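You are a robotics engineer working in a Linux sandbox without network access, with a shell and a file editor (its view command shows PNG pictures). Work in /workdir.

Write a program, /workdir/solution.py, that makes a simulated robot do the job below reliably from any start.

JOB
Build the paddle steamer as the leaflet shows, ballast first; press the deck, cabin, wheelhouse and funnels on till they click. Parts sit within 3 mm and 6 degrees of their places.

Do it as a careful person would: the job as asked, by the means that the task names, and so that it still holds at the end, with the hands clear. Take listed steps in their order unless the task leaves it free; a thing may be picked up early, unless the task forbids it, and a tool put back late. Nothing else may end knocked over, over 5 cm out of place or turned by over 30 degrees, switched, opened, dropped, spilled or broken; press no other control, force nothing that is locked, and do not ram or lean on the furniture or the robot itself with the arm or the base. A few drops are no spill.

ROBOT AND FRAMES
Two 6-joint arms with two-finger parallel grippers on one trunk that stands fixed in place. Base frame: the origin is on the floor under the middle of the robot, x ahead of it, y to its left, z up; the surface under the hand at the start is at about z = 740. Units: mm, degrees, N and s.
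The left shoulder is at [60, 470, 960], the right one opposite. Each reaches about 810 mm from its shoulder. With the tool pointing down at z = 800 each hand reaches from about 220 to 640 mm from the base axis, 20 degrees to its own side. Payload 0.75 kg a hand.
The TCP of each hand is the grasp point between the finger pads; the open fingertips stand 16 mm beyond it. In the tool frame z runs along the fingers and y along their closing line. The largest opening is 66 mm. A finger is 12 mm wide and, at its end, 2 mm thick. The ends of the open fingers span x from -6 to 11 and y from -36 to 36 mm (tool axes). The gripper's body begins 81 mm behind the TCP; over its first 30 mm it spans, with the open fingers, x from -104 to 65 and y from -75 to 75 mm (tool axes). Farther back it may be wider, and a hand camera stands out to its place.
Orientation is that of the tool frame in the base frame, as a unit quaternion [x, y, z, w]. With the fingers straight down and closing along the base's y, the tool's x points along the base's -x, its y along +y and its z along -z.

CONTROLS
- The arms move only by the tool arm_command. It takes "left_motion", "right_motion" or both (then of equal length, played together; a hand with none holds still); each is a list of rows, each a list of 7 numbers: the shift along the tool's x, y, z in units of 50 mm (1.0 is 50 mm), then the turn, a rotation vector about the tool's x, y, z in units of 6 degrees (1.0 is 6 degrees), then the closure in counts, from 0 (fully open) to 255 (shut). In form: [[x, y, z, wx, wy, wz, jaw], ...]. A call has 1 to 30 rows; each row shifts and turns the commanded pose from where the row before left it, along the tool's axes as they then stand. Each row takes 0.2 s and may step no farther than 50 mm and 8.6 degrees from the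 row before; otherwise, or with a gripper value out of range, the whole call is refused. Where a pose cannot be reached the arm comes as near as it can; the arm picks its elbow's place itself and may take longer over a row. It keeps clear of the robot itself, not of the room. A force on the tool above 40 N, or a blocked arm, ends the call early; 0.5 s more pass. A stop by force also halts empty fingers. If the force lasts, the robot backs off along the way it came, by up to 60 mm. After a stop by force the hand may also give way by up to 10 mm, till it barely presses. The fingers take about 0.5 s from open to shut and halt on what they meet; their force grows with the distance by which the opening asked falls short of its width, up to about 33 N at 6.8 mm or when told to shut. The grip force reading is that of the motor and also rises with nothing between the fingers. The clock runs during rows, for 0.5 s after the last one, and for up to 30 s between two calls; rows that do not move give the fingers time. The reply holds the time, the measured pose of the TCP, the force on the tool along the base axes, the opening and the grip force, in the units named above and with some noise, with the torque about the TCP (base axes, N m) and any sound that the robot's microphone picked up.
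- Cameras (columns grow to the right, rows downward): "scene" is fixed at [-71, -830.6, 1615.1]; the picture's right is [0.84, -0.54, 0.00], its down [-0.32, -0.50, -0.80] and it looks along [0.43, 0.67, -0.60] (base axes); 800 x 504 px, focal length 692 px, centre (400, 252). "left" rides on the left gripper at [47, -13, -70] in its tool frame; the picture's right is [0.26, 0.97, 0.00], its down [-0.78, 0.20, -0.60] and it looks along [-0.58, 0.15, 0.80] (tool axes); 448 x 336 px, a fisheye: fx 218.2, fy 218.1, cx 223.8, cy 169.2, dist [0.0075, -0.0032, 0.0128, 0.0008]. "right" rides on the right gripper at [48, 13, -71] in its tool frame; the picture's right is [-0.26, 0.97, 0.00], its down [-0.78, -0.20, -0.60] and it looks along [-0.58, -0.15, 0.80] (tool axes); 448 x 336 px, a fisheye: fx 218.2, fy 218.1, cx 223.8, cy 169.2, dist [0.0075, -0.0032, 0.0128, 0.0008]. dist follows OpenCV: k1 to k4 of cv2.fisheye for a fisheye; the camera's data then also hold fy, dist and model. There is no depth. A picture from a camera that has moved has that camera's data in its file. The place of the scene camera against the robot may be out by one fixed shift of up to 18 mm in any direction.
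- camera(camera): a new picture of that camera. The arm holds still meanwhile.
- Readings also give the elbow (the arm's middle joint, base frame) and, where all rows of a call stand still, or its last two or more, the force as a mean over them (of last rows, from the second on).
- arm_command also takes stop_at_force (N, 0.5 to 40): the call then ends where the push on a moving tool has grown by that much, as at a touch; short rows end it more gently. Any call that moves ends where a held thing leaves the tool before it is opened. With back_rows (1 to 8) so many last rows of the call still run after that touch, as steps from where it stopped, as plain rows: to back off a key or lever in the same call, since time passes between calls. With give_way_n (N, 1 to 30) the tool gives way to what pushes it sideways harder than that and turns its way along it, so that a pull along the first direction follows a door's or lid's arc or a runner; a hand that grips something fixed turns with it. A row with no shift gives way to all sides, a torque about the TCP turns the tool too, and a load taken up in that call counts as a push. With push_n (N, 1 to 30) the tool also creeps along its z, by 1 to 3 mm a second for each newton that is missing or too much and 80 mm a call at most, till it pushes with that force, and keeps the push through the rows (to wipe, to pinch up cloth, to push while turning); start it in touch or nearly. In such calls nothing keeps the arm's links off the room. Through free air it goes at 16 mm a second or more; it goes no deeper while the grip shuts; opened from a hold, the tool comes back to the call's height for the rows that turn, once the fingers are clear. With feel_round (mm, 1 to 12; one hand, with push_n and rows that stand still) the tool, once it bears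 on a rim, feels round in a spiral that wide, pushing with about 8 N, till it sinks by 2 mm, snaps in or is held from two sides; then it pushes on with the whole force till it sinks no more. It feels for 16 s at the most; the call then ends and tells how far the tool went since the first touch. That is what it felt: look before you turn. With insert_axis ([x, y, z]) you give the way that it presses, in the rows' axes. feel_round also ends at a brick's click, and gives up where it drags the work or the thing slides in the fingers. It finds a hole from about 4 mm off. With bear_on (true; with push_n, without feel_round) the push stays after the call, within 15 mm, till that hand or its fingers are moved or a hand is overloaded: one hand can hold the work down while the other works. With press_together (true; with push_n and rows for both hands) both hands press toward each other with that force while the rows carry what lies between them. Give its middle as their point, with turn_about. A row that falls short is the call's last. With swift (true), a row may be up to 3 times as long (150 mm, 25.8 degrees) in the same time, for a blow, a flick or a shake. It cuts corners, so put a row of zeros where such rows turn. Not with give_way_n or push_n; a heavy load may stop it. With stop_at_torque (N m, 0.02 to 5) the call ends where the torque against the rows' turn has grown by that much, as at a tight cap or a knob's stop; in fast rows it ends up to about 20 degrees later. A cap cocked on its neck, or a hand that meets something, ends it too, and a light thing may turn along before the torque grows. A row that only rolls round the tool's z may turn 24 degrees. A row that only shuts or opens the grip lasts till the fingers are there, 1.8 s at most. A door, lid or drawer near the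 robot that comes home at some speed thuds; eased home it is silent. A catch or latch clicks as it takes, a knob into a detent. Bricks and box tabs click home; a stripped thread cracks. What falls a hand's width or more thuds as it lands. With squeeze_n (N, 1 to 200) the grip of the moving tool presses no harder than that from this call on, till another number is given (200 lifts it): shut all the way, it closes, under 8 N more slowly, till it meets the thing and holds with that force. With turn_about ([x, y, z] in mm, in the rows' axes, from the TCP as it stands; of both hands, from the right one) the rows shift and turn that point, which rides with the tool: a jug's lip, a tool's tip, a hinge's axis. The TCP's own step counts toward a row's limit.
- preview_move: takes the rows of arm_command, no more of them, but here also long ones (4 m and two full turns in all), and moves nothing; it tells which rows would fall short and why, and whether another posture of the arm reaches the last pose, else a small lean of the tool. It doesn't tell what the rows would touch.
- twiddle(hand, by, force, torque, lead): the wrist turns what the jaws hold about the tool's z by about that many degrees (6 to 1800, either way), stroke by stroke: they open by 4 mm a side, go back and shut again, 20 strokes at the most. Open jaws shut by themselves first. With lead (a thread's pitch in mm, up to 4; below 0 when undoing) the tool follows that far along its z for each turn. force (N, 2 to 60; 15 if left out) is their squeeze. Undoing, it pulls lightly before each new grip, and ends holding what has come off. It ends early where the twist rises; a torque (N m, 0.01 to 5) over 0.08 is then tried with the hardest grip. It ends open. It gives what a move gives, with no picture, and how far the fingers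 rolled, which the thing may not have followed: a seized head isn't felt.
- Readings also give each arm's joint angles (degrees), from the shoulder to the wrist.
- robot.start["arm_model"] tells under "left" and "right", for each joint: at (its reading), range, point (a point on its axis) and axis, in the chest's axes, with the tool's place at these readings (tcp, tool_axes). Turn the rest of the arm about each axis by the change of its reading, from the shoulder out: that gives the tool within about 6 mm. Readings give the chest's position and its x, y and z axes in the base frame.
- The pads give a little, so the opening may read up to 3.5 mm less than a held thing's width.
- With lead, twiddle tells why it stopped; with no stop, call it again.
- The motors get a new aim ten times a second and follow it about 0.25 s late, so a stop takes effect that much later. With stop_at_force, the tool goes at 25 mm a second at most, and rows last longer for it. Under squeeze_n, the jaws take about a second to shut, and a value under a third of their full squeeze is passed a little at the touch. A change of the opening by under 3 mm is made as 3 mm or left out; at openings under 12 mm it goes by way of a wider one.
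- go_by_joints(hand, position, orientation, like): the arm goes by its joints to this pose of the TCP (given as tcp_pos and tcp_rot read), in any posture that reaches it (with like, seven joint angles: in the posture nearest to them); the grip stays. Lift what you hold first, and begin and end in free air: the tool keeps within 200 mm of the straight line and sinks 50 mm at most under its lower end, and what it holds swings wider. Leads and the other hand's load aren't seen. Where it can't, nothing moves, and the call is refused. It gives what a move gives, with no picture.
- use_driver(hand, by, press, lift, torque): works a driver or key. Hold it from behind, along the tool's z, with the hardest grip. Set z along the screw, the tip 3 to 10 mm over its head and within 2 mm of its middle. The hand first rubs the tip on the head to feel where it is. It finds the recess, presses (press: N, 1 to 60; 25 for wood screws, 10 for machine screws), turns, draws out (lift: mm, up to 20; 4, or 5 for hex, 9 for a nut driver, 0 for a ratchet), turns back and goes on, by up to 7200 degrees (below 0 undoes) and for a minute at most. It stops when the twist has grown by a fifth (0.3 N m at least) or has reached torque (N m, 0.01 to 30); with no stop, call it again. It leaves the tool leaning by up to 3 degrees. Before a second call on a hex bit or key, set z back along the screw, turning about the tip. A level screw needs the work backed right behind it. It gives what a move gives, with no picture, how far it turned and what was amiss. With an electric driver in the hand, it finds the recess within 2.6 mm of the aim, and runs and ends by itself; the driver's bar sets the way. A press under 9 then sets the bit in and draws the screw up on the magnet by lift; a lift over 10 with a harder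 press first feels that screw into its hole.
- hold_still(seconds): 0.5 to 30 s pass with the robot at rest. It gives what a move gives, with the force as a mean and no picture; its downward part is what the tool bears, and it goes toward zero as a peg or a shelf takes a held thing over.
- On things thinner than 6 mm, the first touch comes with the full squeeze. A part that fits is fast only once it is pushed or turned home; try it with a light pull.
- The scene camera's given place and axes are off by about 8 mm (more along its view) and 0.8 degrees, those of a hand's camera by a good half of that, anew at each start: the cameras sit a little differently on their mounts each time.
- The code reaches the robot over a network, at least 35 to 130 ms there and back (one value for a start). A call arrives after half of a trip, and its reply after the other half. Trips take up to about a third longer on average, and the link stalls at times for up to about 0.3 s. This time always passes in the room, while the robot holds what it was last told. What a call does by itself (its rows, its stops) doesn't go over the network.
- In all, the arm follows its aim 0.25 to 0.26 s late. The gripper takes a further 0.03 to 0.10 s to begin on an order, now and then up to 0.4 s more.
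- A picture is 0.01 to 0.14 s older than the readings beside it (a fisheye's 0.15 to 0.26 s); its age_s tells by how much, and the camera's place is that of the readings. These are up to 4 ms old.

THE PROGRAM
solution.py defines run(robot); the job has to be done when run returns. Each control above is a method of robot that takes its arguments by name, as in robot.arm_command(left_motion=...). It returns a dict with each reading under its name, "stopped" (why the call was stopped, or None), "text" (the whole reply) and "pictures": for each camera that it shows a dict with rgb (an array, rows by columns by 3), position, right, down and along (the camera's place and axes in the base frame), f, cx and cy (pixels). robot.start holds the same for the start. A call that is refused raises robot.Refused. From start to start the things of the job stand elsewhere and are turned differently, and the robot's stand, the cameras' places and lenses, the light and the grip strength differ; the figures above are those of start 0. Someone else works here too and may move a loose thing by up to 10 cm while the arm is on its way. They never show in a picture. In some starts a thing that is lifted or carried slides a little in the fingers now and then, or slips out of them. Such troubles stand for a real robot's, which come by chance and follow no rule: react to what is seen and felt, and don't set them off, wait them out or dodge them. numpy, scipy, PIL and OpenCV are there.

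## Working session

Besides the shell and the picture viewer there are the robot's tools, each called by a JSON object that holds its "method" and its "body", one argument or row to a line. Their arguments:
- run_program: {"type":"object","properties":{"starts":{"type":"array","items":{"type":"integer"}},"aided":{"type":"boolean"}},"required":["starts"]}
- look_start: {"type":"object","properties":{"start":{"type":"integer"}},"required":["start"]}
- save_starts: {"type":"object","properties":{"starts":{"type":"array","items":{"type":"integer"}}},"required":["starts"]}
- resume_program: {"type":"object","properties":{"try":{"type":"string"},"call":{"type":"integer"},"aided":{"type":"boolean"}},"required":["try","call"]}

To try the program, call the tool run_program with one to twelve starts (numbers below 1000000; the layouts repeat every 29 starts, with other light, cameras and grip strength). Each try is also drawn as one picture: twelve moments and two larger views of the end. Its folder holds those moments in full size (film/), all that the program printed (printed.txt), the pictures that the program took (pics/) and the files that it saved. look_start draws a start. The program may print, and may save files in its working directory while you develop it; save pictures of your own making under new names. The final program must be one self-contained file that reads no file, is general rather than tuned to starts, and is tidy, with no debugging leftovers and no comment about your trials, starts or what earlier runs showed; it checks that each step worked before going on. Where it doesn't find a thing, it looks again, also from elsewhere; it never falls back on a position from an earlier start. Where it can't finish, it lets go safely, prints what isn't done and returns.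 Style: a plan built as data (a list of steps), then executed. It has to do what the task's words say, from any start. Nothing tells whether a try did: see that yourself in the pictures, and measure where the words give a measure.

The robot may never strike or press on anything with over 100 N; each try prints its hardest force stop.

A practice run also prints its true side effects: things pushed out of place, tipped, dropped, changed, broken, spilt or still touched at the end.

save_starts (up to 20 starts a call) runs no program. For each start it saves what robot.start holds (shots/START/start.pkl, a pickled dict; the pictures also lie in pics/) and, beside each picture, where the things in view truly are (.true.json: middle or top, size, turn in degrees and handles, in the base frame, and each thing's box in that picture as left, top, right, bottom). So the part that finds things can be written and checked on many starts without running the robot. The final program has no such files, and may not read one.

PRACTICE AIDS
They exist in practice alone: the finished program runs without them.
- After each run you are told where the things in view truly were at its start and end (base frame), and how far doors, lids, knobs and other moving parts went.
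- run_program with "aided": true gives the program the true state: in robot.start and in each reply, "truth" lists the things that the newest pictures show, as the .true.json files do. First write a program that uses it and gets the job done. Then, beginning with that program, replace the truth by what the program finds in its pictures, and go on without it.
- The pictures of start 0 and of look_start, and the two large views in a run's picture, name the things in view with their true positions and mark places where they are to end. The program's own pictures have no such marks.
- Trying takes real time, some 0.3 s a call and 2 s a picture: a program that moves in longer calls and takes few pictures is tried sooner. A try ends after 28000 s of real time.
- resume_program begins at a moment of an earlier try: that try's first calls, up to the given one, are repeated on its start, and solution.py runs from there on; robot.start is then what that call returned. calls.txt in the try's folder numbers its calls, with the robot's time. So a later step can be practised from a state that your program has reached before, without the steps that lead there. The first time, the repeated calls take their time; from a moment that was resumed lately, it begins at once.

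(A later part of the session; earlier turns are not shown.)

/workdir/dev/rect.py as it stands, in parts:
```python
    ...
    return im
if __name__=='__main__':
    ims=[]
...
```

View /workdir/v/m.png

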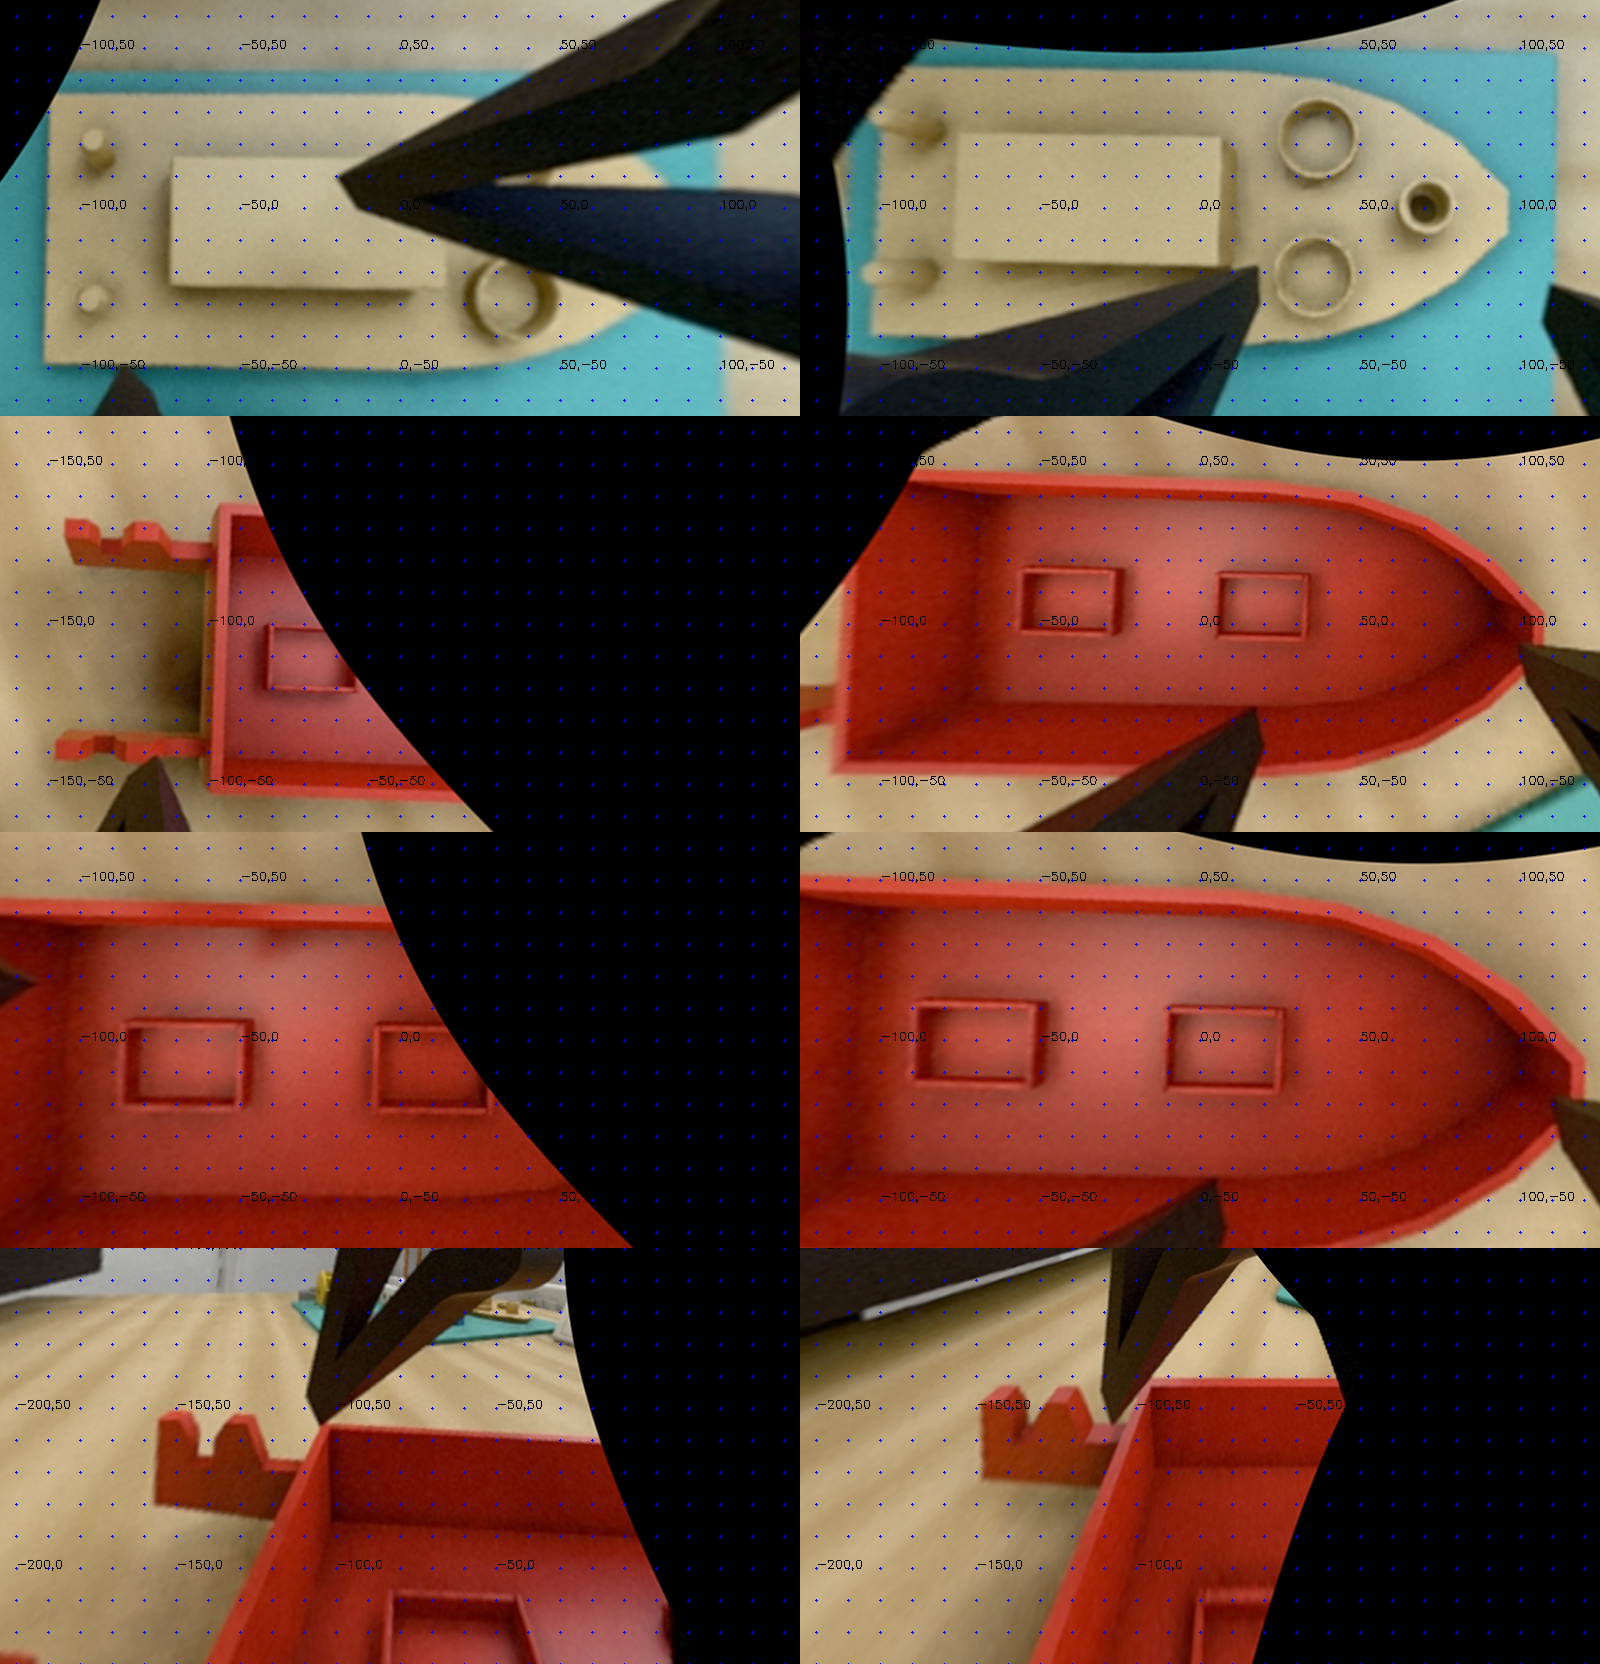

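```bash
mkdir -p /workdir/src && cd /workdir && cat > src/a_geom.py <<'E'
"""Builds the toy paddle steamer with two arms and their hand cameras.

Parts are found by colour, located by fitting 3D models to the edges in the pictures,
and fitted together under visual control. Lengths are in mm, angles in degrees.
"""
import itertools
from dataclasses import dataclass, field

import cv2
import numpy as np
from scipy.spatial import ConvexHull, cKDTree
from scipy.spatial.transform import Rotation

# ---------------------------------------------------------------- poses (4 x 4 matrices)

X, Y, Z = np.eye(3)


def unit(v):
    v = np.asarray(v, float)
    return v / (np.linalg.norm(v, axis=-1, keepdims=True) + 1e-12)


def turn(vector):
    """Rotation matrix of a rotation vector in degrees."""
    return cv2.Rodrigues(np.radians(np.asarray(vector, float)))[0]


def turn_vector(matrix):
    return Rotation.from_matrix(matrix[..., :3, :3]).as_rotvec(degrees=True)


def pose(position=(0, 0, 0), rotation=None):
    result = np.eye(4)
    result[:3, 3] = position
    if rotation is not None:
        result[:3, :3] = rotation
    return result


def spin(vector):
    return pose(rotation=turn(vector))


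def inverse(frame):
    return pose(-frame[:3, :3].T @ frame[:3, 3], frame[:3, :3].T)


def apply(frame, points):
    return np.asarray(points, float) @ frame[:3, :3].T + frame[:3, 3]


def shifted(frame, shift):
    return pose(frame[:3, 3] + shift, frame[:3, :3])


def nudged(frame, change):
    """The frame shifted by change[:3] and turned about its own origin by change[3:], in the outer axes."""
    return pose(frame[:3, 3] + change[:3], turn(change[3:]) @ frame[:3, :3])


def difference(frame, reference):
    """The change for which nudged(reference, change) is the frame."""
    return np.r_[frame[:3, 3] - reference[:3, 3], turn_vector(frame[:3, :3] @ reference[:3, :3].T)]


def angle_between(a, b):
    return np.degrees(np.arccos(np.clip(unit(a) @ unit(b), -1, 1)))


def swing(a, b):
    """The shortest rotation that takes direction a to direction b."""
    axis = np.cross(a, b)
    if np.linalg.norm(axis) < 1e-9:
        axis = np.cross(a, X if abs(unit(a)[0]) < 0.9 else Y)
    return turn(unit(axis) * angle_between(a, b))


def heading(vector):
    return np.degrees(np.arctan2(vector[1], vector[0]))


E
cat > src/b_shape.py <<'E'
# ---------------------------------------------------------------- shapes


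@dataclass
class Loft:
    """A solid skinned over closed rings of points, from bottom to top, each ring anticlockwise."""
    rings: np.ndarray
    colour: object          # a name, or a function of the band and the sector
    closed: bool = False    # the last ring joins the first, as in a tube

    def moved(self, frame):
        return Loft(apply(frame, self.rings), self.colour, self.closed)

    def faces(self):
        """Yields the corners (as indices into the rings' points) and the colour of each quadrilateral."""
        count, size = self.rings.shape[:2]
        paint = self.colour if callable(self.colour) else lambda band, sector: self.colour
        for band in range(count if self.closed else count - 1):
            low, high = band * size, (band + 1) % count * size
            for i in range(size):
                j = (i + 1) % size
                yield (low + i, low + j, high + j, high + i), paint(band, i)
        if not self.closed:
            for i in range(1, size - 1, 2):
                fan = np.array([0, i, i + 1, min(i + 2, size - 1)])
                yield tuple(fan[::-1]), paint(0, 0)
                yield tuple(fan + (count - 1) * size), paint(count - 2, 0)


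def stack(levels, colour, closed=False):
    """A loft from (outline, height) pairs."""
    return Loft(np.array([np.c_[outline, np.full(len(outline), z)] for outline, z in levels], float), colour, closed)


def rectangle(length, width, x=0, y=0):
    return np.array([[1, 1], [-1, 1], [-1, -1], [1, -1]]) * [length / 2, width / 2] + [x, y]


def block(length, width, z0, z1, colour, x=0, y=0):
    outline = rectangle(length, width, x, y)
    return stack([(outline, z0), (outline, z1)], colour)


def lathe(profile, colour, x=0, y=0, closed=False, sides=24):
    """A round solid from (radius, height) pairs."""
    angles = np.arange(sides) * 2 * np.pi / sides
    circle = np.c_[np.cos(angles), np.sin(angles)] * (1 + (np.pi / sides) ** 2 / 4)
    return stack([(circle * radius + [x, y], z) for radius, z in profile], colour, closed)


def tube(outer, inner, z0, z1, colour, x=0, y=0):
    return lathe([(outer, z0), (outer, z1), (inner, z1), (inner, z0)], colour, x, y, closed=True)


def inset(outline, distance):
    along = unit(np.roll(outline, -1, 0) - outline)
    after = np.c_[-along[:, 1], along[:, 0]]
    before = np.roll(after, 1, 0)
    return outline + distance * (before + after) / (1 + (before * after).sum(1, keepdims=True))


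class Shape:
    """The faces of some lofts, and points along every edge that can show in a picture."""

    def __init__(self, lofts, spacing=1.5):
        self.lofts = lofts
        quads, colours, edges, offset = [], [], {}, 0
        for loft in lofts:
            for corners, colour in loft.faces():
                corners = [offset + corner for corner in corners]
                for a, b in zip(corners, corners[1:] + corners[:1]):
                    if a != b:
                        edges.setdefault((min(a, b), max(a, b)), []).append(len(quads))
                quads.append(corners)
                colours.append(colour)
            offset += loft.rings.shape[0] * loft.rings.shape[1]
        self.corners = np.vstack([loft.rings.reshape(-1, 3) for loft in lofts])
        self.quad_corners = np.array(quads)
        self.quads = self.corners[self.quad_corners]
        self.colours = np.array(colours)
        diagonals = np.cross(self.quads[:, 2] - self.quads[:, 0], self.quads[:, 3] - self.quads[:, 1])
        self.normals, self.areas = unit(diagonals), np.linalg.norm(diagonals, axis=1) / 2
        self.middle = (self.corners.min(0) + self.corners.max(0)) / 2
        self.radius = np.linalg.norm(self.corners - self.middle, axis=1).max()

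        ends, sides = np.array(list(edges)), np.array(list(edges.values()))
        bend = (self.normals[sides[:, 0]] * self.normals[sides[:, 1]]).sum(1)
        painted = self.colours[sides[:, 0]] != self.colours[sides[:, 1]]
        run = self.corners[ends[:, 1]] - self.corners[ends[:, 0]]
        length = np.linalg.norm(run, axis=1)
        count = np.where((bend < 0.9999) | painted, np.maximum(1, np.round(length / spacing)), 0).astype(int)
        edge = np.repeat(np.arange(len(ends)), count)
        self.fraction = (np.concatenate([np.arange(n) for n in count]) + 0.5) / count[edge]
        self.ends, self.sides = ends[edge], sides[edge]
        self.points = self.corners[self.ends[:, 0]] + run[edge] * self.fraction[:, None]
        self.steps = run[edge] / count[edge, None]
        self.painted = painted[edge]
        self.sharp = (bend[edge] < 0.6) | self.painted

    def skin(self, spacing):
        """Points spread over the faces, with the index of each one's face."""
        points, faces = [], []
        for index, (a, b, c, d) in enumerate(self.quads):
            nu = int(max(np.linalg.norm(b - a), np.linalg.norm(c - d)) / spacing) + 1
            nv = int(max(np.linalg.norm(d - a), np.linalg.norm(c - b)) / spacing) + 1
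            u = ((np.arange(nu) + 0.5) / nu)[:, None, None]
            v = ((np.arange(nv) + 0.5) / nv)[None, :, None]
            points.append(((a + (b - a) * u) * (1 - v) + (d + (c - d) * u) * v).reshape(-1, 3))
            faces.append(np.full(nu * nv, index))
        return np.vstack(points), np.concatenate(faces)


E
cat > dev/pmodels.py <<'E'
# parametric models for measuring the parts
from core import *
def outline(p):
    half=[(107,p.y0),(p.x1,p.y1),(p.x2,p.y2),(p.x3,p.y3),(p.x4,46),(-107,46)]
    return np.array(half+[(x,-y) for x,y in half[::-1]],float)
OUT=dict(y0=7,x1=92,y1=21,x2=69,y2=33,x3=44,y3=42,x4=18)
def hull(p):
    o=outline(p)
    L=[stack([(o*[p.kx,p.ky]+[p.dx,0],0),(o,p.zk),(o,p.H)],'red')]
    L=[stack([(o*[p.kx,p.ky]+[p.dx,0],0),(o,p.zk),(o,p.H),(inset(o,p.w),p.H),(inset(o,p.w2),p.F)],'red')]
    for x in (p.bx0,p.bx1):
        a,b=rectangle(p.fl+2*p.fw,p.fb+2*p.fw,x),rectangle(p.fl,p.fb,x)
        L.append(stack([(a,p.F),(a,p.fh),(b,p.fh),(b,p.F)],'red',True))
    ax=p.ax
    prof=[(-155,41),(ax-p.s1,41),(ax-p.s0,p.sz),(ax-p.s0+.01,p.sb),(ax+p.s0-.01,p.sb),(ax+p.s0,p.sz),(ax+p.s1,41),(p.ka,41),(p.kb,p.kz),(-107,p.kz)]
    for s in (1,-1):
        L.append(Loft(np.array([[(x,s*p.ay+p.at/2,z),(x,s*p.ay-p.at/2,z),(x,s*p.ay-p.at/2,p.ab),(x,s*p.ay+p.at/2,p.ab)] for x,z in prof],float),'red'))
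    return L
def deck(p):
    o=outline(p)
    L=[stack([(o,-p.t),(o,0)],'tan'),block(p.bl,p.bw,0,p.bh,'tan',p.bx)]
    for s in (1,-1):
        L.append(lathe([(p.pr,0),(p.pr,p.pc),(p.pt,p.ph)],'tan',p.px,s*p.py))
        L.append(tube(p.ro,p.ri,0,p.rh,'tan',p.rx,s*p.ry))
    L.append(tube(p.mo,p.mi,0,p.mh,'tan',p.mx))
    return L
def decal(outline,colour,normal,at):
    R=np.c_[np.cross(Z,normal),Z,normal]
    return stack([(outline,-.3),(outline,.05)],colour).moved(pose(at,R))
def circle(r,n=16): a=np.arange(n)*2*np.pi/n; return np.c_[np.cos(a),np.sin(a)]*r
def cabin(p):
    L=[block(88,p.w,0,p.h,'white'),block(p.bl,p.bw,p.h,p.bh,'white',p.bx)]
    for x in (p.x0,p.x1): L.append(lathe([(p.pr,p.h),(p.pr,p.pc),(p.pt,p.ph)],'white',x))
    for s in (1,-1):
        for k in (-1.5,-.5,.5,1.5): L.append(decal(circle(p.hr),'glass',s*Y,(k*p.hd,s*p.w/2,p.hz)))
    return L
def house(p):
    L=[block(p.l,p.w,0,p.h,'blue'),block(31,39,p.h,p.H,'blue')]
    for s in (1,-1):
        L.append(decal(rectangle(p.a,p.c),'pane',s*Y,(0,s*p.w/2,p.z)))
        for k in (1,-1): L.append(decal(rectangle(p.b,p.c),'pane',s*X,(s*p.l/2,k*p.y,p.z)))
    return L
def wheel(p):
    L=[lathe([(p.ar,-p.al),(p.ar,p.al)],'steel',sides=12),lathe([(p.hr,p.w),(p.hr,p.hl)],'yellow',sides=12),lathe([(p.hr,-p.hl),(p.hr,-p.w)],'yellow',sides=12)]
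    L+=[lathe([(26,p.wi),(26,p.w)],'yellow',sides=36),lathe([(26,-p.w),(26,-p.wi)],'yellow',sides=36)]
    L+=[block(p.po-p.pi,p.pt,-p.wi,p.wi,'yellow',(p.po+p.pi)/2).moved(spin(Z*(30+60*k))) for k in range(6)]
    return [l.moved(pose((0,0,26),turn(X*90))) for l in L]
def funnel(p): return [lathe([(p.ri,p.d),(p.ri,0),(10,0),(10,p.h),(p.sr,p.h),(p.sr,p.sc),(p.st,p.H)],'yellow')]
def top(p): return [tube(11,p.ri,0,p.H,'black')]
def barrel(p): return [lathe([(p.r0,0),(p.r1,14-p.a-p.b),(10,14-p.a),(10,14+p.a),(p.r1,14+p.a+p.b),(p.r0,28)],lambda b,s:'black' if b in(1,3) else 'green')]
def buoy(p):
    a=np.arange(12)*np.pi/6
    return [lathe([(15-p.r+p.r*np.sin(t),5-p.rz*np.cos(t)) for t in a],lambda b,s:'white' if s%6<2 else 'orange',closed=True).moved(spin(Z*p.ph))]
def mast(p): return [lathe([(6,p.z0),(6,p.z1),(p.r,p.z1),(p.r,p.zc),(p.rt,96)],'brown')]
def pennant(p):
    tri=np.array([(5.5,p.z0),(p.L,p.zt),(5.5,p.z1)])
    return [tube(6,p.ri,0,p.H,'red'),stack([(tri,-p.t),(tri,p.t)],'red').moved(spin(Z*180)@spin(X*90))]
def ballast(p): return [block(30,p.w,0,p.H,'steel')]
def mat(p): return [block(p.l,p.w,0,8,'teal')]
P=dict(
 hull=(hull,dict(OUT,kx=.95,ky=.8,dx=0,zk=14,H=34,w=4,w2=4.1,F=4,bx0=-66,bx1=11,fl=32.4,fb=22.4,fw=2,fh=9,ax=-139,s0=3.5,s1=7,sz=35,sb=28,ka=-125,kb=-119,kz=28,ay=33,at=5,ab=14),(-24,0,20.5)),
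 deck=(deck,dict(OUT,t=3,bl=80,bw=38,bh=12,bx=-30,pr=3.8,pc=11,pt=3,ph=14,px=-91,py=26,ro=13,ri=11.2,rh=6,rx=43,ry=23,mo=7.5,mi=5.2,mh=16,mx=78),(0,0,3)),
 cabin=(cabin,dict(w=45,h=30,bl=20,bw=28,bh=38,bx=28,x0=-31,x1=-4,pr=6,pc=41,pt=5,ph=44,hr=4,hd=20,hz=17),(0,0,22)),
 house=(house,dict(l=27,w=35,h=27,H=30,a=20,b=12,c=10,z=17,y=8),(0,0,15)),
 wheel=(wheel,dict(ar=2.5,al=39,hr=6,hl=28,w=25,wi=22,po=25,pi=6,pt=2.4),(0,0,26)),
 funnel=(funnel,dict(ri=7.2,d=15,h=35,sr=7,sc=43,st=5.5,H=46),(0,0,23)),
 top=(top,dict(ri=8.2,H=15),(0,0,7.5)),
 barrel=(barrel,dict(r0=9,r1=9.9,a=4,b=2),(0,0,14)),
 buoy=(buoy,dict(r=5,rz=5,ph=0),(0,0,5)),
 mast=(mast,dict(z0=10,z1=72,r=3,zc=94,rt=2.2),(0,0,48)),
 pennant=(pennant,dict(ri=4.2,H=22,z0=6,z1=21,zt=14,L=30,t=.8),(-12,0,11)),
 ballast=(ballast,dict(w=20,H=21),(0,0,10.5)),
 matR=(mat,dict(l=260,w=320),(0,0,0)),matL=(mat,dict(l=340,w=320),(0,0,0)))
NAME={'toy steamer hull':'hull','steamer deck':'deck','steamer cabin':'cabin','wheelhouse':'house','paddle wheel':'wheel','steamer funnel':'funnel','funnel top':'top','toy barrel':'barrel','toy lifebuoy':'buoy','toy mast':'mast','toy pennant':'pennant','ballast block':'ballast','small toy parts board':'matR','large toy parts board':'matL'}
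from types import SimpleNamespace as NS
import os, json
if os.path.exists('/workdir/dev/params.json'):
    for k,v in json.load(open('/workdir/dev/params.json')).items(): P[k][1].update({a:b for a,b in v.items() if a in P[k][1]})
def lofts(n,**kw): return P[n][0](NS(**{**P[n][1],**kw}))
def shape(n): return Shape(lofts(n),{'hull':2.5,'deck':2,'matR':5,'matL':5}.get(n,1.5))
E
cat > dev/core.py <<'E'
import glob as _g
for _f in sorted(_g.glob('/workdir/src/[a-z]_*.py')):
    exec(compile(open(_f).read(),_f,'exec'),globals())
import pickle, json, time, sys, os
np.set_printoptions(suppress=True,precision=2,linewidth=200)
def sheet(ims,cols,out='/workdir/v/m.png'):
    ims=list(ims)
    while len(ims)%cols: ims.append(ims[0]*0)
    cv2.imwrite(out,np.vstack([np.hstack(ims[i:i+cols]) for i in range(0,len(ims),cols)])[...,::-1])
E
python3 -c "
import pickle
for s in (18,3,12):
  L=pickle.load(open(f'runs/004_start{s}/log.pkl','rb'))
  seen=set()
  for l in L:
    T=l['truth'] if isinstance(l['truth'],list) else l['truth']['things']
    for t in T:
        k=str({a:b for a,b in t.items() if a!='box'})
        if k not in seen and ('board' in k or 'funnel\'' in k or 'lea' in k): print(s,k); seen.add(k)
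print({t['name'] for l in L for t in (l['truth'] if isinstance(l['truth'],list) else l['truth']['things'])})
"
```

```text
18 {'name': 'steamer funnel', 'centre': [544.0, -196.0, 758.0], 'size': [20.0, 20.0, 46.0], 'yaw': -99.0, 'tilt': 90, 'foot_top_z': [748.0, 768.0]}
18 {'name': 'steamer funnel', 'centre': [660.0, -275.0, 771.0], 'size': [20.0, 20.0, 46.0], 'yaw': -90.0, 'tilt': 0, 'foot_top_z': [748.0, 794.0]}
18 {'name': 'small toy parts board', 'centre': [540.0, -280.0, 751.0], 'size': [260.0, 320.0, 22.0], 'yaw': -90.0, 'tilt': 0, 'foot_top_z': [740.0, 762.0]}
18 {'name': 'large toy parts board', 'centre': [612.0, 401.0, 746.0], 'size': [260.0, 320.0, 13.0], 'yaw': -86.0, 'tilt': 0, 'foot_top_z': [740.0, 753.0]}
18 {'name': 'steamer leaflet', 'centre': [805.0, 0.0, 873.0], 'size': [420.0, 193.0, 265.0], 'yaw': -90.0, 'tilt': 0, 'foot_top_z': [740.0, 1005.0]}
18 {'name': 'steamer funnel', 'centre': [661.0, -276.0, 771.0], 'size': [20.0, 20.0, 46.0], 'yaw': -90.0, 'tilt': 0, 'foot_top_z': [748.0, 794.0]}
18 {'name': 'steamer funnel', 'centre': [542.0, -195.0, 758.0], 'size': [20.0, 20.0, 46.0], 'yaw': 171.0, 'tilt': 90, 'foot_top_z': [745.0, 770.0]}
18 {'name': 'steamer funnel', 'centre': [661.0, -276.0, 771.0], 'size': [20.0, 20.0, 46.0], 'yaw': -89.0, 'tilt': 0, 'foot_top_z': [748.0, 794.0]}
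3 {'name': 'steamer funnel', 'centre': [663.0, -234.0, 758.0], 'size': [20.0, 20.0, 46.0], 'yaw': -112.0, 'tilt': 90, 'foot_top_z': [748.0, 768.0]}
3 {'name': 'steamer funnel', 'centre': [660.0, -275.0, 771.0], 'size': [20.0, 20.0, 46.0], 'yaw': -90.0, 'tilt': 0, 'foot_top_z': [748.0, 794.0]}
3 {'name': 'large toy parts board', 'centre': [649.0, 375.0, 746.0], 'size': [260.0, 320.0, 13.0], 'yaw': -90.0, 'tilt': 0, 'foot_top_z': [740.0, 753.0]}
3 {'name': 'small toy parts board', 'centre': [540.0, -280.0, 751.0], 'size': [260.0, 320.0, 22.0], 'yaw': -90.0, 'tilt': 0, 'foot_top_z': [740.0, 762.0]}
3 {'name': 'steamer funnel', 'centre': [663.0, -234.0, 758.0], 'size': [20.0, 20.0, 46.0], 'yaw': -51.0, 'tilt': 90, 'foot_top_z': [748.0, 768.0]}
3 {'name': 'steamer funnel', 'centre': [662.0, -276.0, 771.0], 'size': [20.0, 20.0, 46.0], 'yaw': -92.0, 'tilt': 1, 'foot_top_z': [748.0, 794.0]}
3 {'name': 'steamer funnel', 'centre': [665.0, -236.0, 758.0], 'size': [20.0, 20.0, 46.0], 'yaw': -51.0, 'tilt': 90, 'foot_top_z': [745.0, 770.0]}
3 {'name': 'steamer funnel', 'centre': [662.0, -277.0, 771.0], 'size': [20.0, 20.0, 46.0], 'yaw': -91.0, 'tilt': 0, 'foot_top_z': [748.0, 794.0]}
12 {'name': 'steamer funnel', 'centre': [660.0, -295.0, 771.0], 'size': [20.0, 20.0, 46.0], 'yaw': -90.0, 'tilt': 0, 'foot_top_z': [748.0, 794.0]}
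12 {'name': 'steamer funnel', 'centre': [589.0, -337.0, 758.0], 'size': [20.0, 20.0, 46.0], 'yaw': 121.0, 'tilt': 90, 'foot_top_z': [748.0, 768.0]}
12 {'name': 'steamer funnel', 'centre': [550.0, -303.0, 758.0], 'size': [20.0, 20.0, 46.0], 'yaw': 42.0, 'tilt': 90, 'foot_top_z': [744.0, 772.0]}
{'toy lifebuoy', 'steamer cabin', 'funnel top', 'toy steamer hull', 'toy barrel', 'toy mast', 'paddle wheel', 'steamer funnel', 'toy pennant', 'ballast block', 'steamer deck', 'wheelhouse'}
```

```bash
cd /workdir && cat > src/d_view.py <<'E'
# ---------------------------------------------------------------- pictures and edge fitting


class View:
    """One picture with its lens, and the camera's pose in the room (x right, y down, z along)."""

    def __init__(self, picture, frame=None):
        self.rgb = np.ascontiguousarray(picture["rgb"], np.float32)
        self.focal = np.array([picture["f"], picture.get("fy", picture["f"])])
        self.centre = np.array([picture["cx"], picture["cy"]])
        self.fisheye = picture.get("dist")
        if frame is None:
            axes = np.array([picture["right"], picture["down"], picture["along"]]).T
            frame = pose(picture["position"], Rotation.from_matrix(axes).as_matrix())
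        self.frame = frame
        self.size = np.array(self.rgb.shape[1::-1])

    @property
    def eye(self):
        return self.frame[:3, 3]

    def _stretch(self, angle):
        return 1 + np.polyval([*self.fisheye[::-1], 0], angle * angle)

    def project(self, points):
        local = (points - self.eye) @ self.frame[:3, :3]
        if self.fisheye is None:
            scale = 1 / np.maximum(local[..., 2], 1e-3)
        else:
            off_axis = np.hypot(local[..., 0], local[..., 1]) + 1e-9
            angle = np.arctan2(off_axis, local[..., 2])
            scale = angle * self._stretch(np.minimum(angle, 1.3)) / off_axis
        return local[..., :2] * scale[..., None] * self.focal + self.centre

    def rays(self, pixels):
        plane = (np.asarray(pixels, float) - self.centre) / self.focal
        if self.fisheye is None:
            local = unit(np.concatenate([plane, np.ones_like(plane[..., :1])], -1))
        else:
            bent = np.linalg.norm(plane, axis=-1, keepdims=True) + 1e-9
            angle = bent
            for _ in range(5):
                angle = bent / self._stretch(angle)
            local = np.concatenate([plane / bent * np.sin(angle), np.cos(angle)], -1)
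        return local @ self.frame[:3, :3].T

    def on_level(self, pixels, height):
        """Where the pixels' rays come down to that height."""
        rays = self.rays(pixels)
        return self.eye + rays * ((height - self.eye[2]) / np.minimum(rays[..., 2:], -1e-3))

    def shows(self, pixels, margin=3):
        inside = ((pixels >= margin) & (pixels <= self.size - 1 - margin)).all(-1)
        if self.fisheye is not None:
            inside &= np.linalg.norm(pixels - self.centre, axis=-1) < self.size[0] / 2 + 8 - margin
        return inside


def sample(image, pixels):
    """The image's values at the pixels, interpolated."""
    flat = pixels.reshape(-1, 2).astype(np.float32)
    count = len(flat)
    grid = np.resize(flat if count else np.zeros((1, 2), np.float32), (count // 256 + 1, 256, 2))
    values = cv2.remap(image, grid, None, cv2.INTER_LINEAR, borderMode=cv2.BORDER_REPLICATE)
    return values.reshape(-1, *image.shape[2:])[:count].reshape(*pixels.shape[:-1], *image.shape[2:])


def hidden(eye, points, solids, slack=0.7):
    """Which points lie behind one of the solids, given as (shape, frame) pairs."""
    result = np.zeros(len(points), bool)
    for shape, frame in solids:
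        to_local = inverse(frame)
        origin = apply(to_local, eye)
        rays = (points - eye) @ frame[:3, :3]
        length = np.linalg.norm(rays, axis=1)
        rays = rays / length[:, None]
        reach = np.clip(rays @ (shape.middle - origin), 0, length)
        near = np.linalg.norm(origin + rays * reach[:, None] - shape.middle, axis=1) < shape.radius
        index = np.flatnonzero(near & ~result)
        if not len(index):
            continue
        quads = shape.quads - origin
        depth = (quads[:, 0] * shape.normals).sum(1)
        front = depth < 0
        quads, normals, depth = quads[front], shape.normals[front], depth[front]
        walls = np.cross(quads, np.roll(quads, -1, 1)).astype(np.float32)
        rays = rays[index].astype(np.float32)
        inside = rays @ walls[:, 0].T <= 0
        for side in (1, 2, 3):
            inside &= rays @ walls[:, side].T <= 0
        ray, face = np.nonzero(inside)
        distance = depth[face] / np.minimum((rays[ray] * normals[face]).sum(1), -1e-9)
        result[index[ray[distance < length[index[ray]] - slack]]] = True
    return result


@dataclass
class Edges:
    """Points on the edges of a shape that a camera can see, in the shape's own axes."""
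    points: np.ndarray
    steps: np.ndarray       # the piece of edge that each point stands for
    inward: np.ndarray      # along the seen face, away from the edge
    outline: np.ndarray     # the other face at this edge is turned away
    faces: np.ndarray       # the seen face and the other one
    index: np.ndarray


def visible_edges(view, shape, frame, blockers=(), limit=700):
    origin = apply(inverse(frame), view.eye)
    rays = unit(shape.points - origin)
    facing = -np.einsum("nij,nj->ni", shape.normals[shape.sides], rays)
    outline = (facing > 0).sum(1) == 1
    usable = np.where(shape.sharp, facing.max(1) > 0.06, outline)
    usable &= view.shows(view.project(apply(frame, shape.points)))
    index = np.flatnonzero(usable)
    stride = max(1.0, len(index) / limit)
    index = index[(np.arange(int(len(index) / stride)) * stride).astype(int)]
    index = index[~hidden(view.eye, apply(frame, shape.points[index]), [(shape, frame), *blockers])]
    faces = np.where(facing[index, :1] > facing[index, 1:], shape.sides[index], shape.sides[index, ::-1])
    points, steps = shape.points[index], shape.steps[index] * stride
    inward = shape.quads[faces[:, 0]].mean(1) - points
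    inward -= unit(steps) * (inward * unit(steps)).sum(1, keepdims=True)
    return Edges(points, steps, unit(inward), outline[index], faces, index)


def edge_geometry(view, edges, frame):
    """Pixels, normals (pointing off the seen face), lengths and the pixels' motion along them per mm."""
    points = apply(frame, edges.points)
    pixels = view.project(points)
    slope = (view.project(points[:, None] + 0.1 * np.eye(3)) - pixels[:, None]) / 0.1
    along = np.einsum("ni,nij->nj", edges.steps @ frame[:3, :3].T, slope)
    normals = unit(along[:, ::-1] * [1, -1])
    pull = np.einsum("nij,nj->ni", slope, normals)
    sign = np.where(((edges.inward @ frame[:3, :3].T) * pull).sum(1) > 0, -1, 1)[:, None]
    return pixels, normals * sign, np.linalg.norm(along, axis=1), pull * sign


def find_steps(view, pixels, normals, reach, keep=4):
    """The strongest colour steps along each normal: their offsets in pixels and their strengths (0 to 1)."""
    offsets = np.arange(-reach - 1.5, reach + 1.6, 0.5)
    line = pixels[:, None] + offsets[:, None] * normals[:, None]
    aside = (normals[:, ::-1] * [1, -1])[:, None]
    colour = sum(sample(view.rgb, line + k * aside) for k in (-1.2, 0, 1.2)) / 3
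    change = colour[:, 3:] + colour[:, 2:-1] - colour[:, 1:-2] - colour[:, :-3]
    level = 40 + (colour[:, 3:] + colour[:, :-3]).mean(2) / 2
    steep = np.linalg.norm(change, axis=2)
    before, here, after = steep[:, :-2], steep[:, 1:-1], steep[:, 2:]
    contrast = np.where((here >= before) & (here > after), here / level[:, 1:-1], 0)
    place = offsets[2:-3] + 0.25 + 0.25 * (after - before) / np.maximum(2 * here - before - after, 1e-6)
    best = np.argsort(-contrast, axis=1)[:, :keep]
    place, contrast = np.take_along_axis(place, best, 1), np.take_along_axis(contrast, best, 1)
    return np.clip(place, -reach - 1, reach + 1), contrast ** 2 / (contrast ** 2 + 0.2 ** 2)


def match_steps(misses, strengths, spread):
    """Shares each model point out among its steps: the mean miss, and how much it counts."""
    fits = strengths / (1 + (misses / spread) ** 2 / 3) ** 3
    total = fits.sum(1)
    return (fits * misses).sum(1) / (total + 1e-9), total * strengths.max(1) ** 0.5 / (total + 0.25)


E
cat > dev/boot.py <<'E'
from pmodels import *
SH={n:shape(n) for n in P}
def things(l): return l['truth'] if isinstance(l['truth'],list) else l['truth']['things']
MATS={18:[('matR',540,-280,-90),('matL',612,401,-86)],3:[('matR',540,-280,-90),('matL',649,375,-90)],12:[('matR',540,-380,-90),('matL',620,265,-90)]}
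def world(l,s):
    W=[(n,pose((x,y,740),turn(Z*a))) for n,x,y,a in MATS[s]]
    for t in things(l):
        n=NAME.get(t['name'])
        if n is None or n.startswith('mat') or t['tilt']>4: continue
        W.append((n,pose(t['centre'],turn(Z*t['yaw']))@pose(-np.array(P[n][2],float))))
    return W
def draw(view,items,sc=3,blockers=(),img=None,gamma=.8,col=(0,255,255)):
    im=img if img is not None else cv2.resize((255*(view.rgb/255)**gamma).astype('u1'),None,fx=sc,fy=sc,interpolation=cv2.INTER_CUBIC)
    for sh,T in items:
        e=visible_edges(view,sh,T,[b for b in [*items,*blockers] if b[1] is not T],3000)
        for p in (view.project(apply(T,e.points))+.5)*sc-.5: cv2.circle(im,(int(round(p[0])),int(round(p[1]))),0 if sc<4 else 1,col,-1)
    return im
def darkmask(view):
    v=cv2.GaussianBlur(view.rgb.max(2),(0,0),1); sat=cv2.GaussianBlur(view.rgb.max(2)-view.rgb.min(2),(0,0),1)
    return cv2.dilate(((v<85)&(sat<38)).astype('f4'),np.ones((5,5)))
def fitcam(view,items,sched,mask):
    """move the camera so that all items fit"""
    F0=view.frame.copy()
    for reach,spread in sched:
        D=[]
        for sh,T in items:
            e=visible_edges(view,sh,T,[b for b in items if b[1] is not T],500)
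            if len(e.points)<5: continue
            u,n,ln,pull=edge_geometry(view,e,T); k=sample(mask,u)<.1
            off,st=find_steps(view,u,n,reach); D.append((apply(T,e.points)[k],u[k],n[k],np.minimum(ln[k],4),pull[k],off[k],st[k]))
        Pw,u,n,ln,pull,off,st=[np.concatenate(a) for a in zip(*D)]
        J=-np.c_[pull,np.radians(np.cross(Pw-view.eye,pull))]
        for it in range(5):
            m,w=match_steps(off-((view.project(Pw)-u)*n).sum(1)[:,None],st,spread); w=w*ln/spread**2/8
            H=J.T@(J*w[:,None]); pr=np.diag(1/np.array([8,8,8,3,3,3.])**2)
            view.frame=nudged(view.frame,np.linalg.solve(H+pr,J.T@(w*m)-pr@difference(view.frame,F0)))
    return H,(w*8*spread**2).sum()/ln.sum()
def coarse(view,items,mask,R=36):
    D=[]
    for sh,T in items:
        e=visible_edges(view,sh,T,[b for b in items if b[1] is not T],200)
        if len(e.points)>5: D.append((apply(T,e.points),*edge_geometry(view,e,T)))
    Pw,u,n,ln,_=[np.concatenate(a) for a in zip(*D)]; ln=np.minimum(ln,6)
    g=cv2.GaussianBlur(view.rgb,(0,0),1.2); gx=cv2.Sobel(g,-1,1,0)/8; gy=cv2.Sobel(g,-1,0,1)/8
    maps=[]
    for a in np.arange(8)*np.pi/8:
        d=np.linalg.norm(gx*np.cos(a)+gy*np.sin(a),axis=2); t=np.linalg.norm(-gx*np.sin(a)+gy*np.cos(a),axis=2)
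        m=np.clip(d-1.5*t,0,None); m=cv2.GaussianBlur(m/(m+5),(0,0),2); maps.append(np.where(mask>0,.08,m))
    maps=np.array(maps); b=np.round(np.arctan2(n[:,1],n[:,0])/np.pi*8).astype(int)%8
    F0=view.frame.copy(); out=[]
    for dz in (-9,0,9):
     for a in np.arange(-10,10.1,1):
      for c in np.arange(-10,10.1,1):
        view.frame=F0@pose((0,0,dz),turn([a,c,0])); q=view.project(Pw); k=view.shows(q); q=np.round(q[k]).astype(int)
        out.append(((maps[b[k],q[:,1],q[:,0]]*ln[k]).sum()+.08*ln[~k].sum(),view.frame))
    view.frame=F0; out.sort(key=lambda o:-o[0]); return out[0][1]
if __name__=='__main__':
    s=int(sys.argv[1]); L=pickle.load(open(f'/workdir/runs/004_start{s}/log.pkl','rb')); res={}
    for i,l in enumerate(L):
        if l['cam']=='scene': continue
        v=View(l['pic']); F0=v.frame.copy(); items=[(SH[n],T) for n,T in world(l,s)]; m=darkmask(v)
        v.frame=coarse(v,items,m)
        H,q=fitcam(v,items,[(9,4),(7,3),(5,2),(3,1.2),(3,.8)],m); res[i]=(v.frame,H,q)
        if i%4==0: print(i,l['cam'],l['tag'],difference(v.frame,F0),round(q,2))
    pickle.dump(res,open(f'/workdir/dev/cams{s}.pkl','wb'))
E
sed -i "s/matL=(mat,dict(l=340,w=320)/matL=(mat,dict(l=260,w=320)/" dev/pmodels.py
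cd dev; export OMP_NUM_THREADS=1 OPENBLAS_NUM_THREADS=1; (python3 boot.py 18 > /tmp/b18 &  time python3 boot.py 12 >/tmp/b12; wait); cat /tmp/b18 /tmp/b12
```

```text
4 left toy steamer hull [-2.95 -5.18  3.22 -0.19 -2.61 -0.57] 0.51
8 left toy steamer hull [-2.96 -2.88  2.82  0.02 -0.65 -0.98] 0.46
12 left toy steamer hull [-1.09 -7.51 -2.07  1.72 -1.68  0.36] 0.4
16 left ballast block [-1.66 -6.8   4.59  3.51 -1.17 -0.96] 0.47
20 left ballast block [ 0.3  -5.17  1.21  1.19  0.7   0.71] 0.36
24 left paddle wheel [-2.43 -7.08  1.71  1.23 -1.3  -1.53] 0.46
28 right funnel top [ 0.35 -2.62  4.08  0.75 -0.74  0.34] 0.53
32 right toy lifebuoy [ 1.51 -1.    3.99  0.63 -0.99  0.29] 0.48
36 right toy barrel [ 0.3  -0.47  0.92  0.4   1.4  -0.68] 0.51
40 right toy barrel [ 0.03 -4.4   0.92  1.79  1.3  -0.88] 0.48
44 right toy mast [-2.73 -2.04  2.17  1.29  0.82  1.28] 0.59
48 right toy pennant [ 4.78 -1.39  3.78  2.06  0.04 -0.28] 0.52
52 right toy pennant [ 0.   -1.74  3.39  1.17  0.73  0.46] 0.52
56 left steamer deck [  2.09 -10.12   7.08   1.55  -1.65   0.78] 0.47
60 left steamer deck [-4.59 -9.9  -0.24  3.14  0.47 -0.08] 0.46
64 left steamer deck [-1.41 -9.75  6.63  0.86 -0.9   1.53] 0.43
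68 left steamer cabin [ 3.28 -6.33  0.9   2.98 -1.08  0.58] 0.37
72 left wheelhouse [ 0.55 -8.99  4.1   2.94 -1.23  0.52] 0.55
76 right steamer funnel [-0.5  -3.1   0.75  0.28  1.48 -0.19] 0.52
4 right toy steamer hull [0.41 4.92 0.31 2.11 2.53 2.02] 0.48
8 right toy steamer hull [-1.29  2.12 -2.08  0.25 -2.72  2.17] 0.46
12 right toy steamer hull [-4.83  4.34 -2.52 -0.22 -0.84  2.63] 0.47
16 left ballast block [ 5.86 -1.69  6.62  0.27  2.81  2.65] 0.48
20 left ballast block [ 3.61  6.46  9.38 -1.22  2.04  2.39] 0.59
24 left paddle wheel [1.15 5.41 5.06 0.29 1.91 5.27] 0.49
28 right funnel top [-6.46 -0.28  3.1  -0.08 -1.85  3.42] 0.57
32 right toy lifebuoy [-0.62 -0.13 -2.37 -3.76  2.45 -4.43] 0.28
36 right toy barrel [-2.99  4.88 -2.14  0.75 -0.97  2.19] 0.53
40 right toy barrel [-1.66  4.42  1.06  0.05 -1.55  2.07] 0.49
44 right toy mast [-4.73  2.14  5.58 -1.72 -2.52  1.88] 0.61
48 right toy pennant [-6.39 -5.78  8.62 -2.05  5.59  1.83] 0.44
52 right toy pennant [ 1.06  1.93  2.83 -0.55 -0.16  2.5 ] 0.6
56 left steamer deck [ 1.7  10.37  2.98 -2.95  2.39  2.99] 0.52
60 left steamer deck [ 3.75 10.79  8.98 -3.41  2.3   0.58] 0.53
64 left steamer deck [-1.74 -7.39  6.39  7.07  0.33  3.12] 0.27
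68 left steamer cabin [ 6.12  0.43  3.78 -0.19  3.    4.98] 0.36
72 left wheelhouse [-11.36   4.21   1.31  -0.08  -4.17   2.29] 0.32
76 right steamer funnel [-8.16  2.43 -0.2  -0.55 -3.68  2.79] 0.59
real	0m39.863s
user	0m38.232s
sys	0m0.489s
```

```bash
cd /workdir/dev && cat > show.py <<'E'
from boot import *
ims=[]
for a in sys.argv[1:]:
    s,i=map(int,a.split(':')); L=pickle.load(open(f'/workdir/runs/004_start{s}/log.pkl','rb')); C=pickle.load(open(f'cams{s}.pkl','rb'))
    v=View(L[i]['pic'],C[i][0]); ims.append(draw(v,[(SH[n],T) for n,T in world(L[i],s)],2)[:520])
sheet(ims,2)
E
python3 show.py 18:4 18:8 18:64 18:68 18:24 18:36
```

```text
(no output)
```

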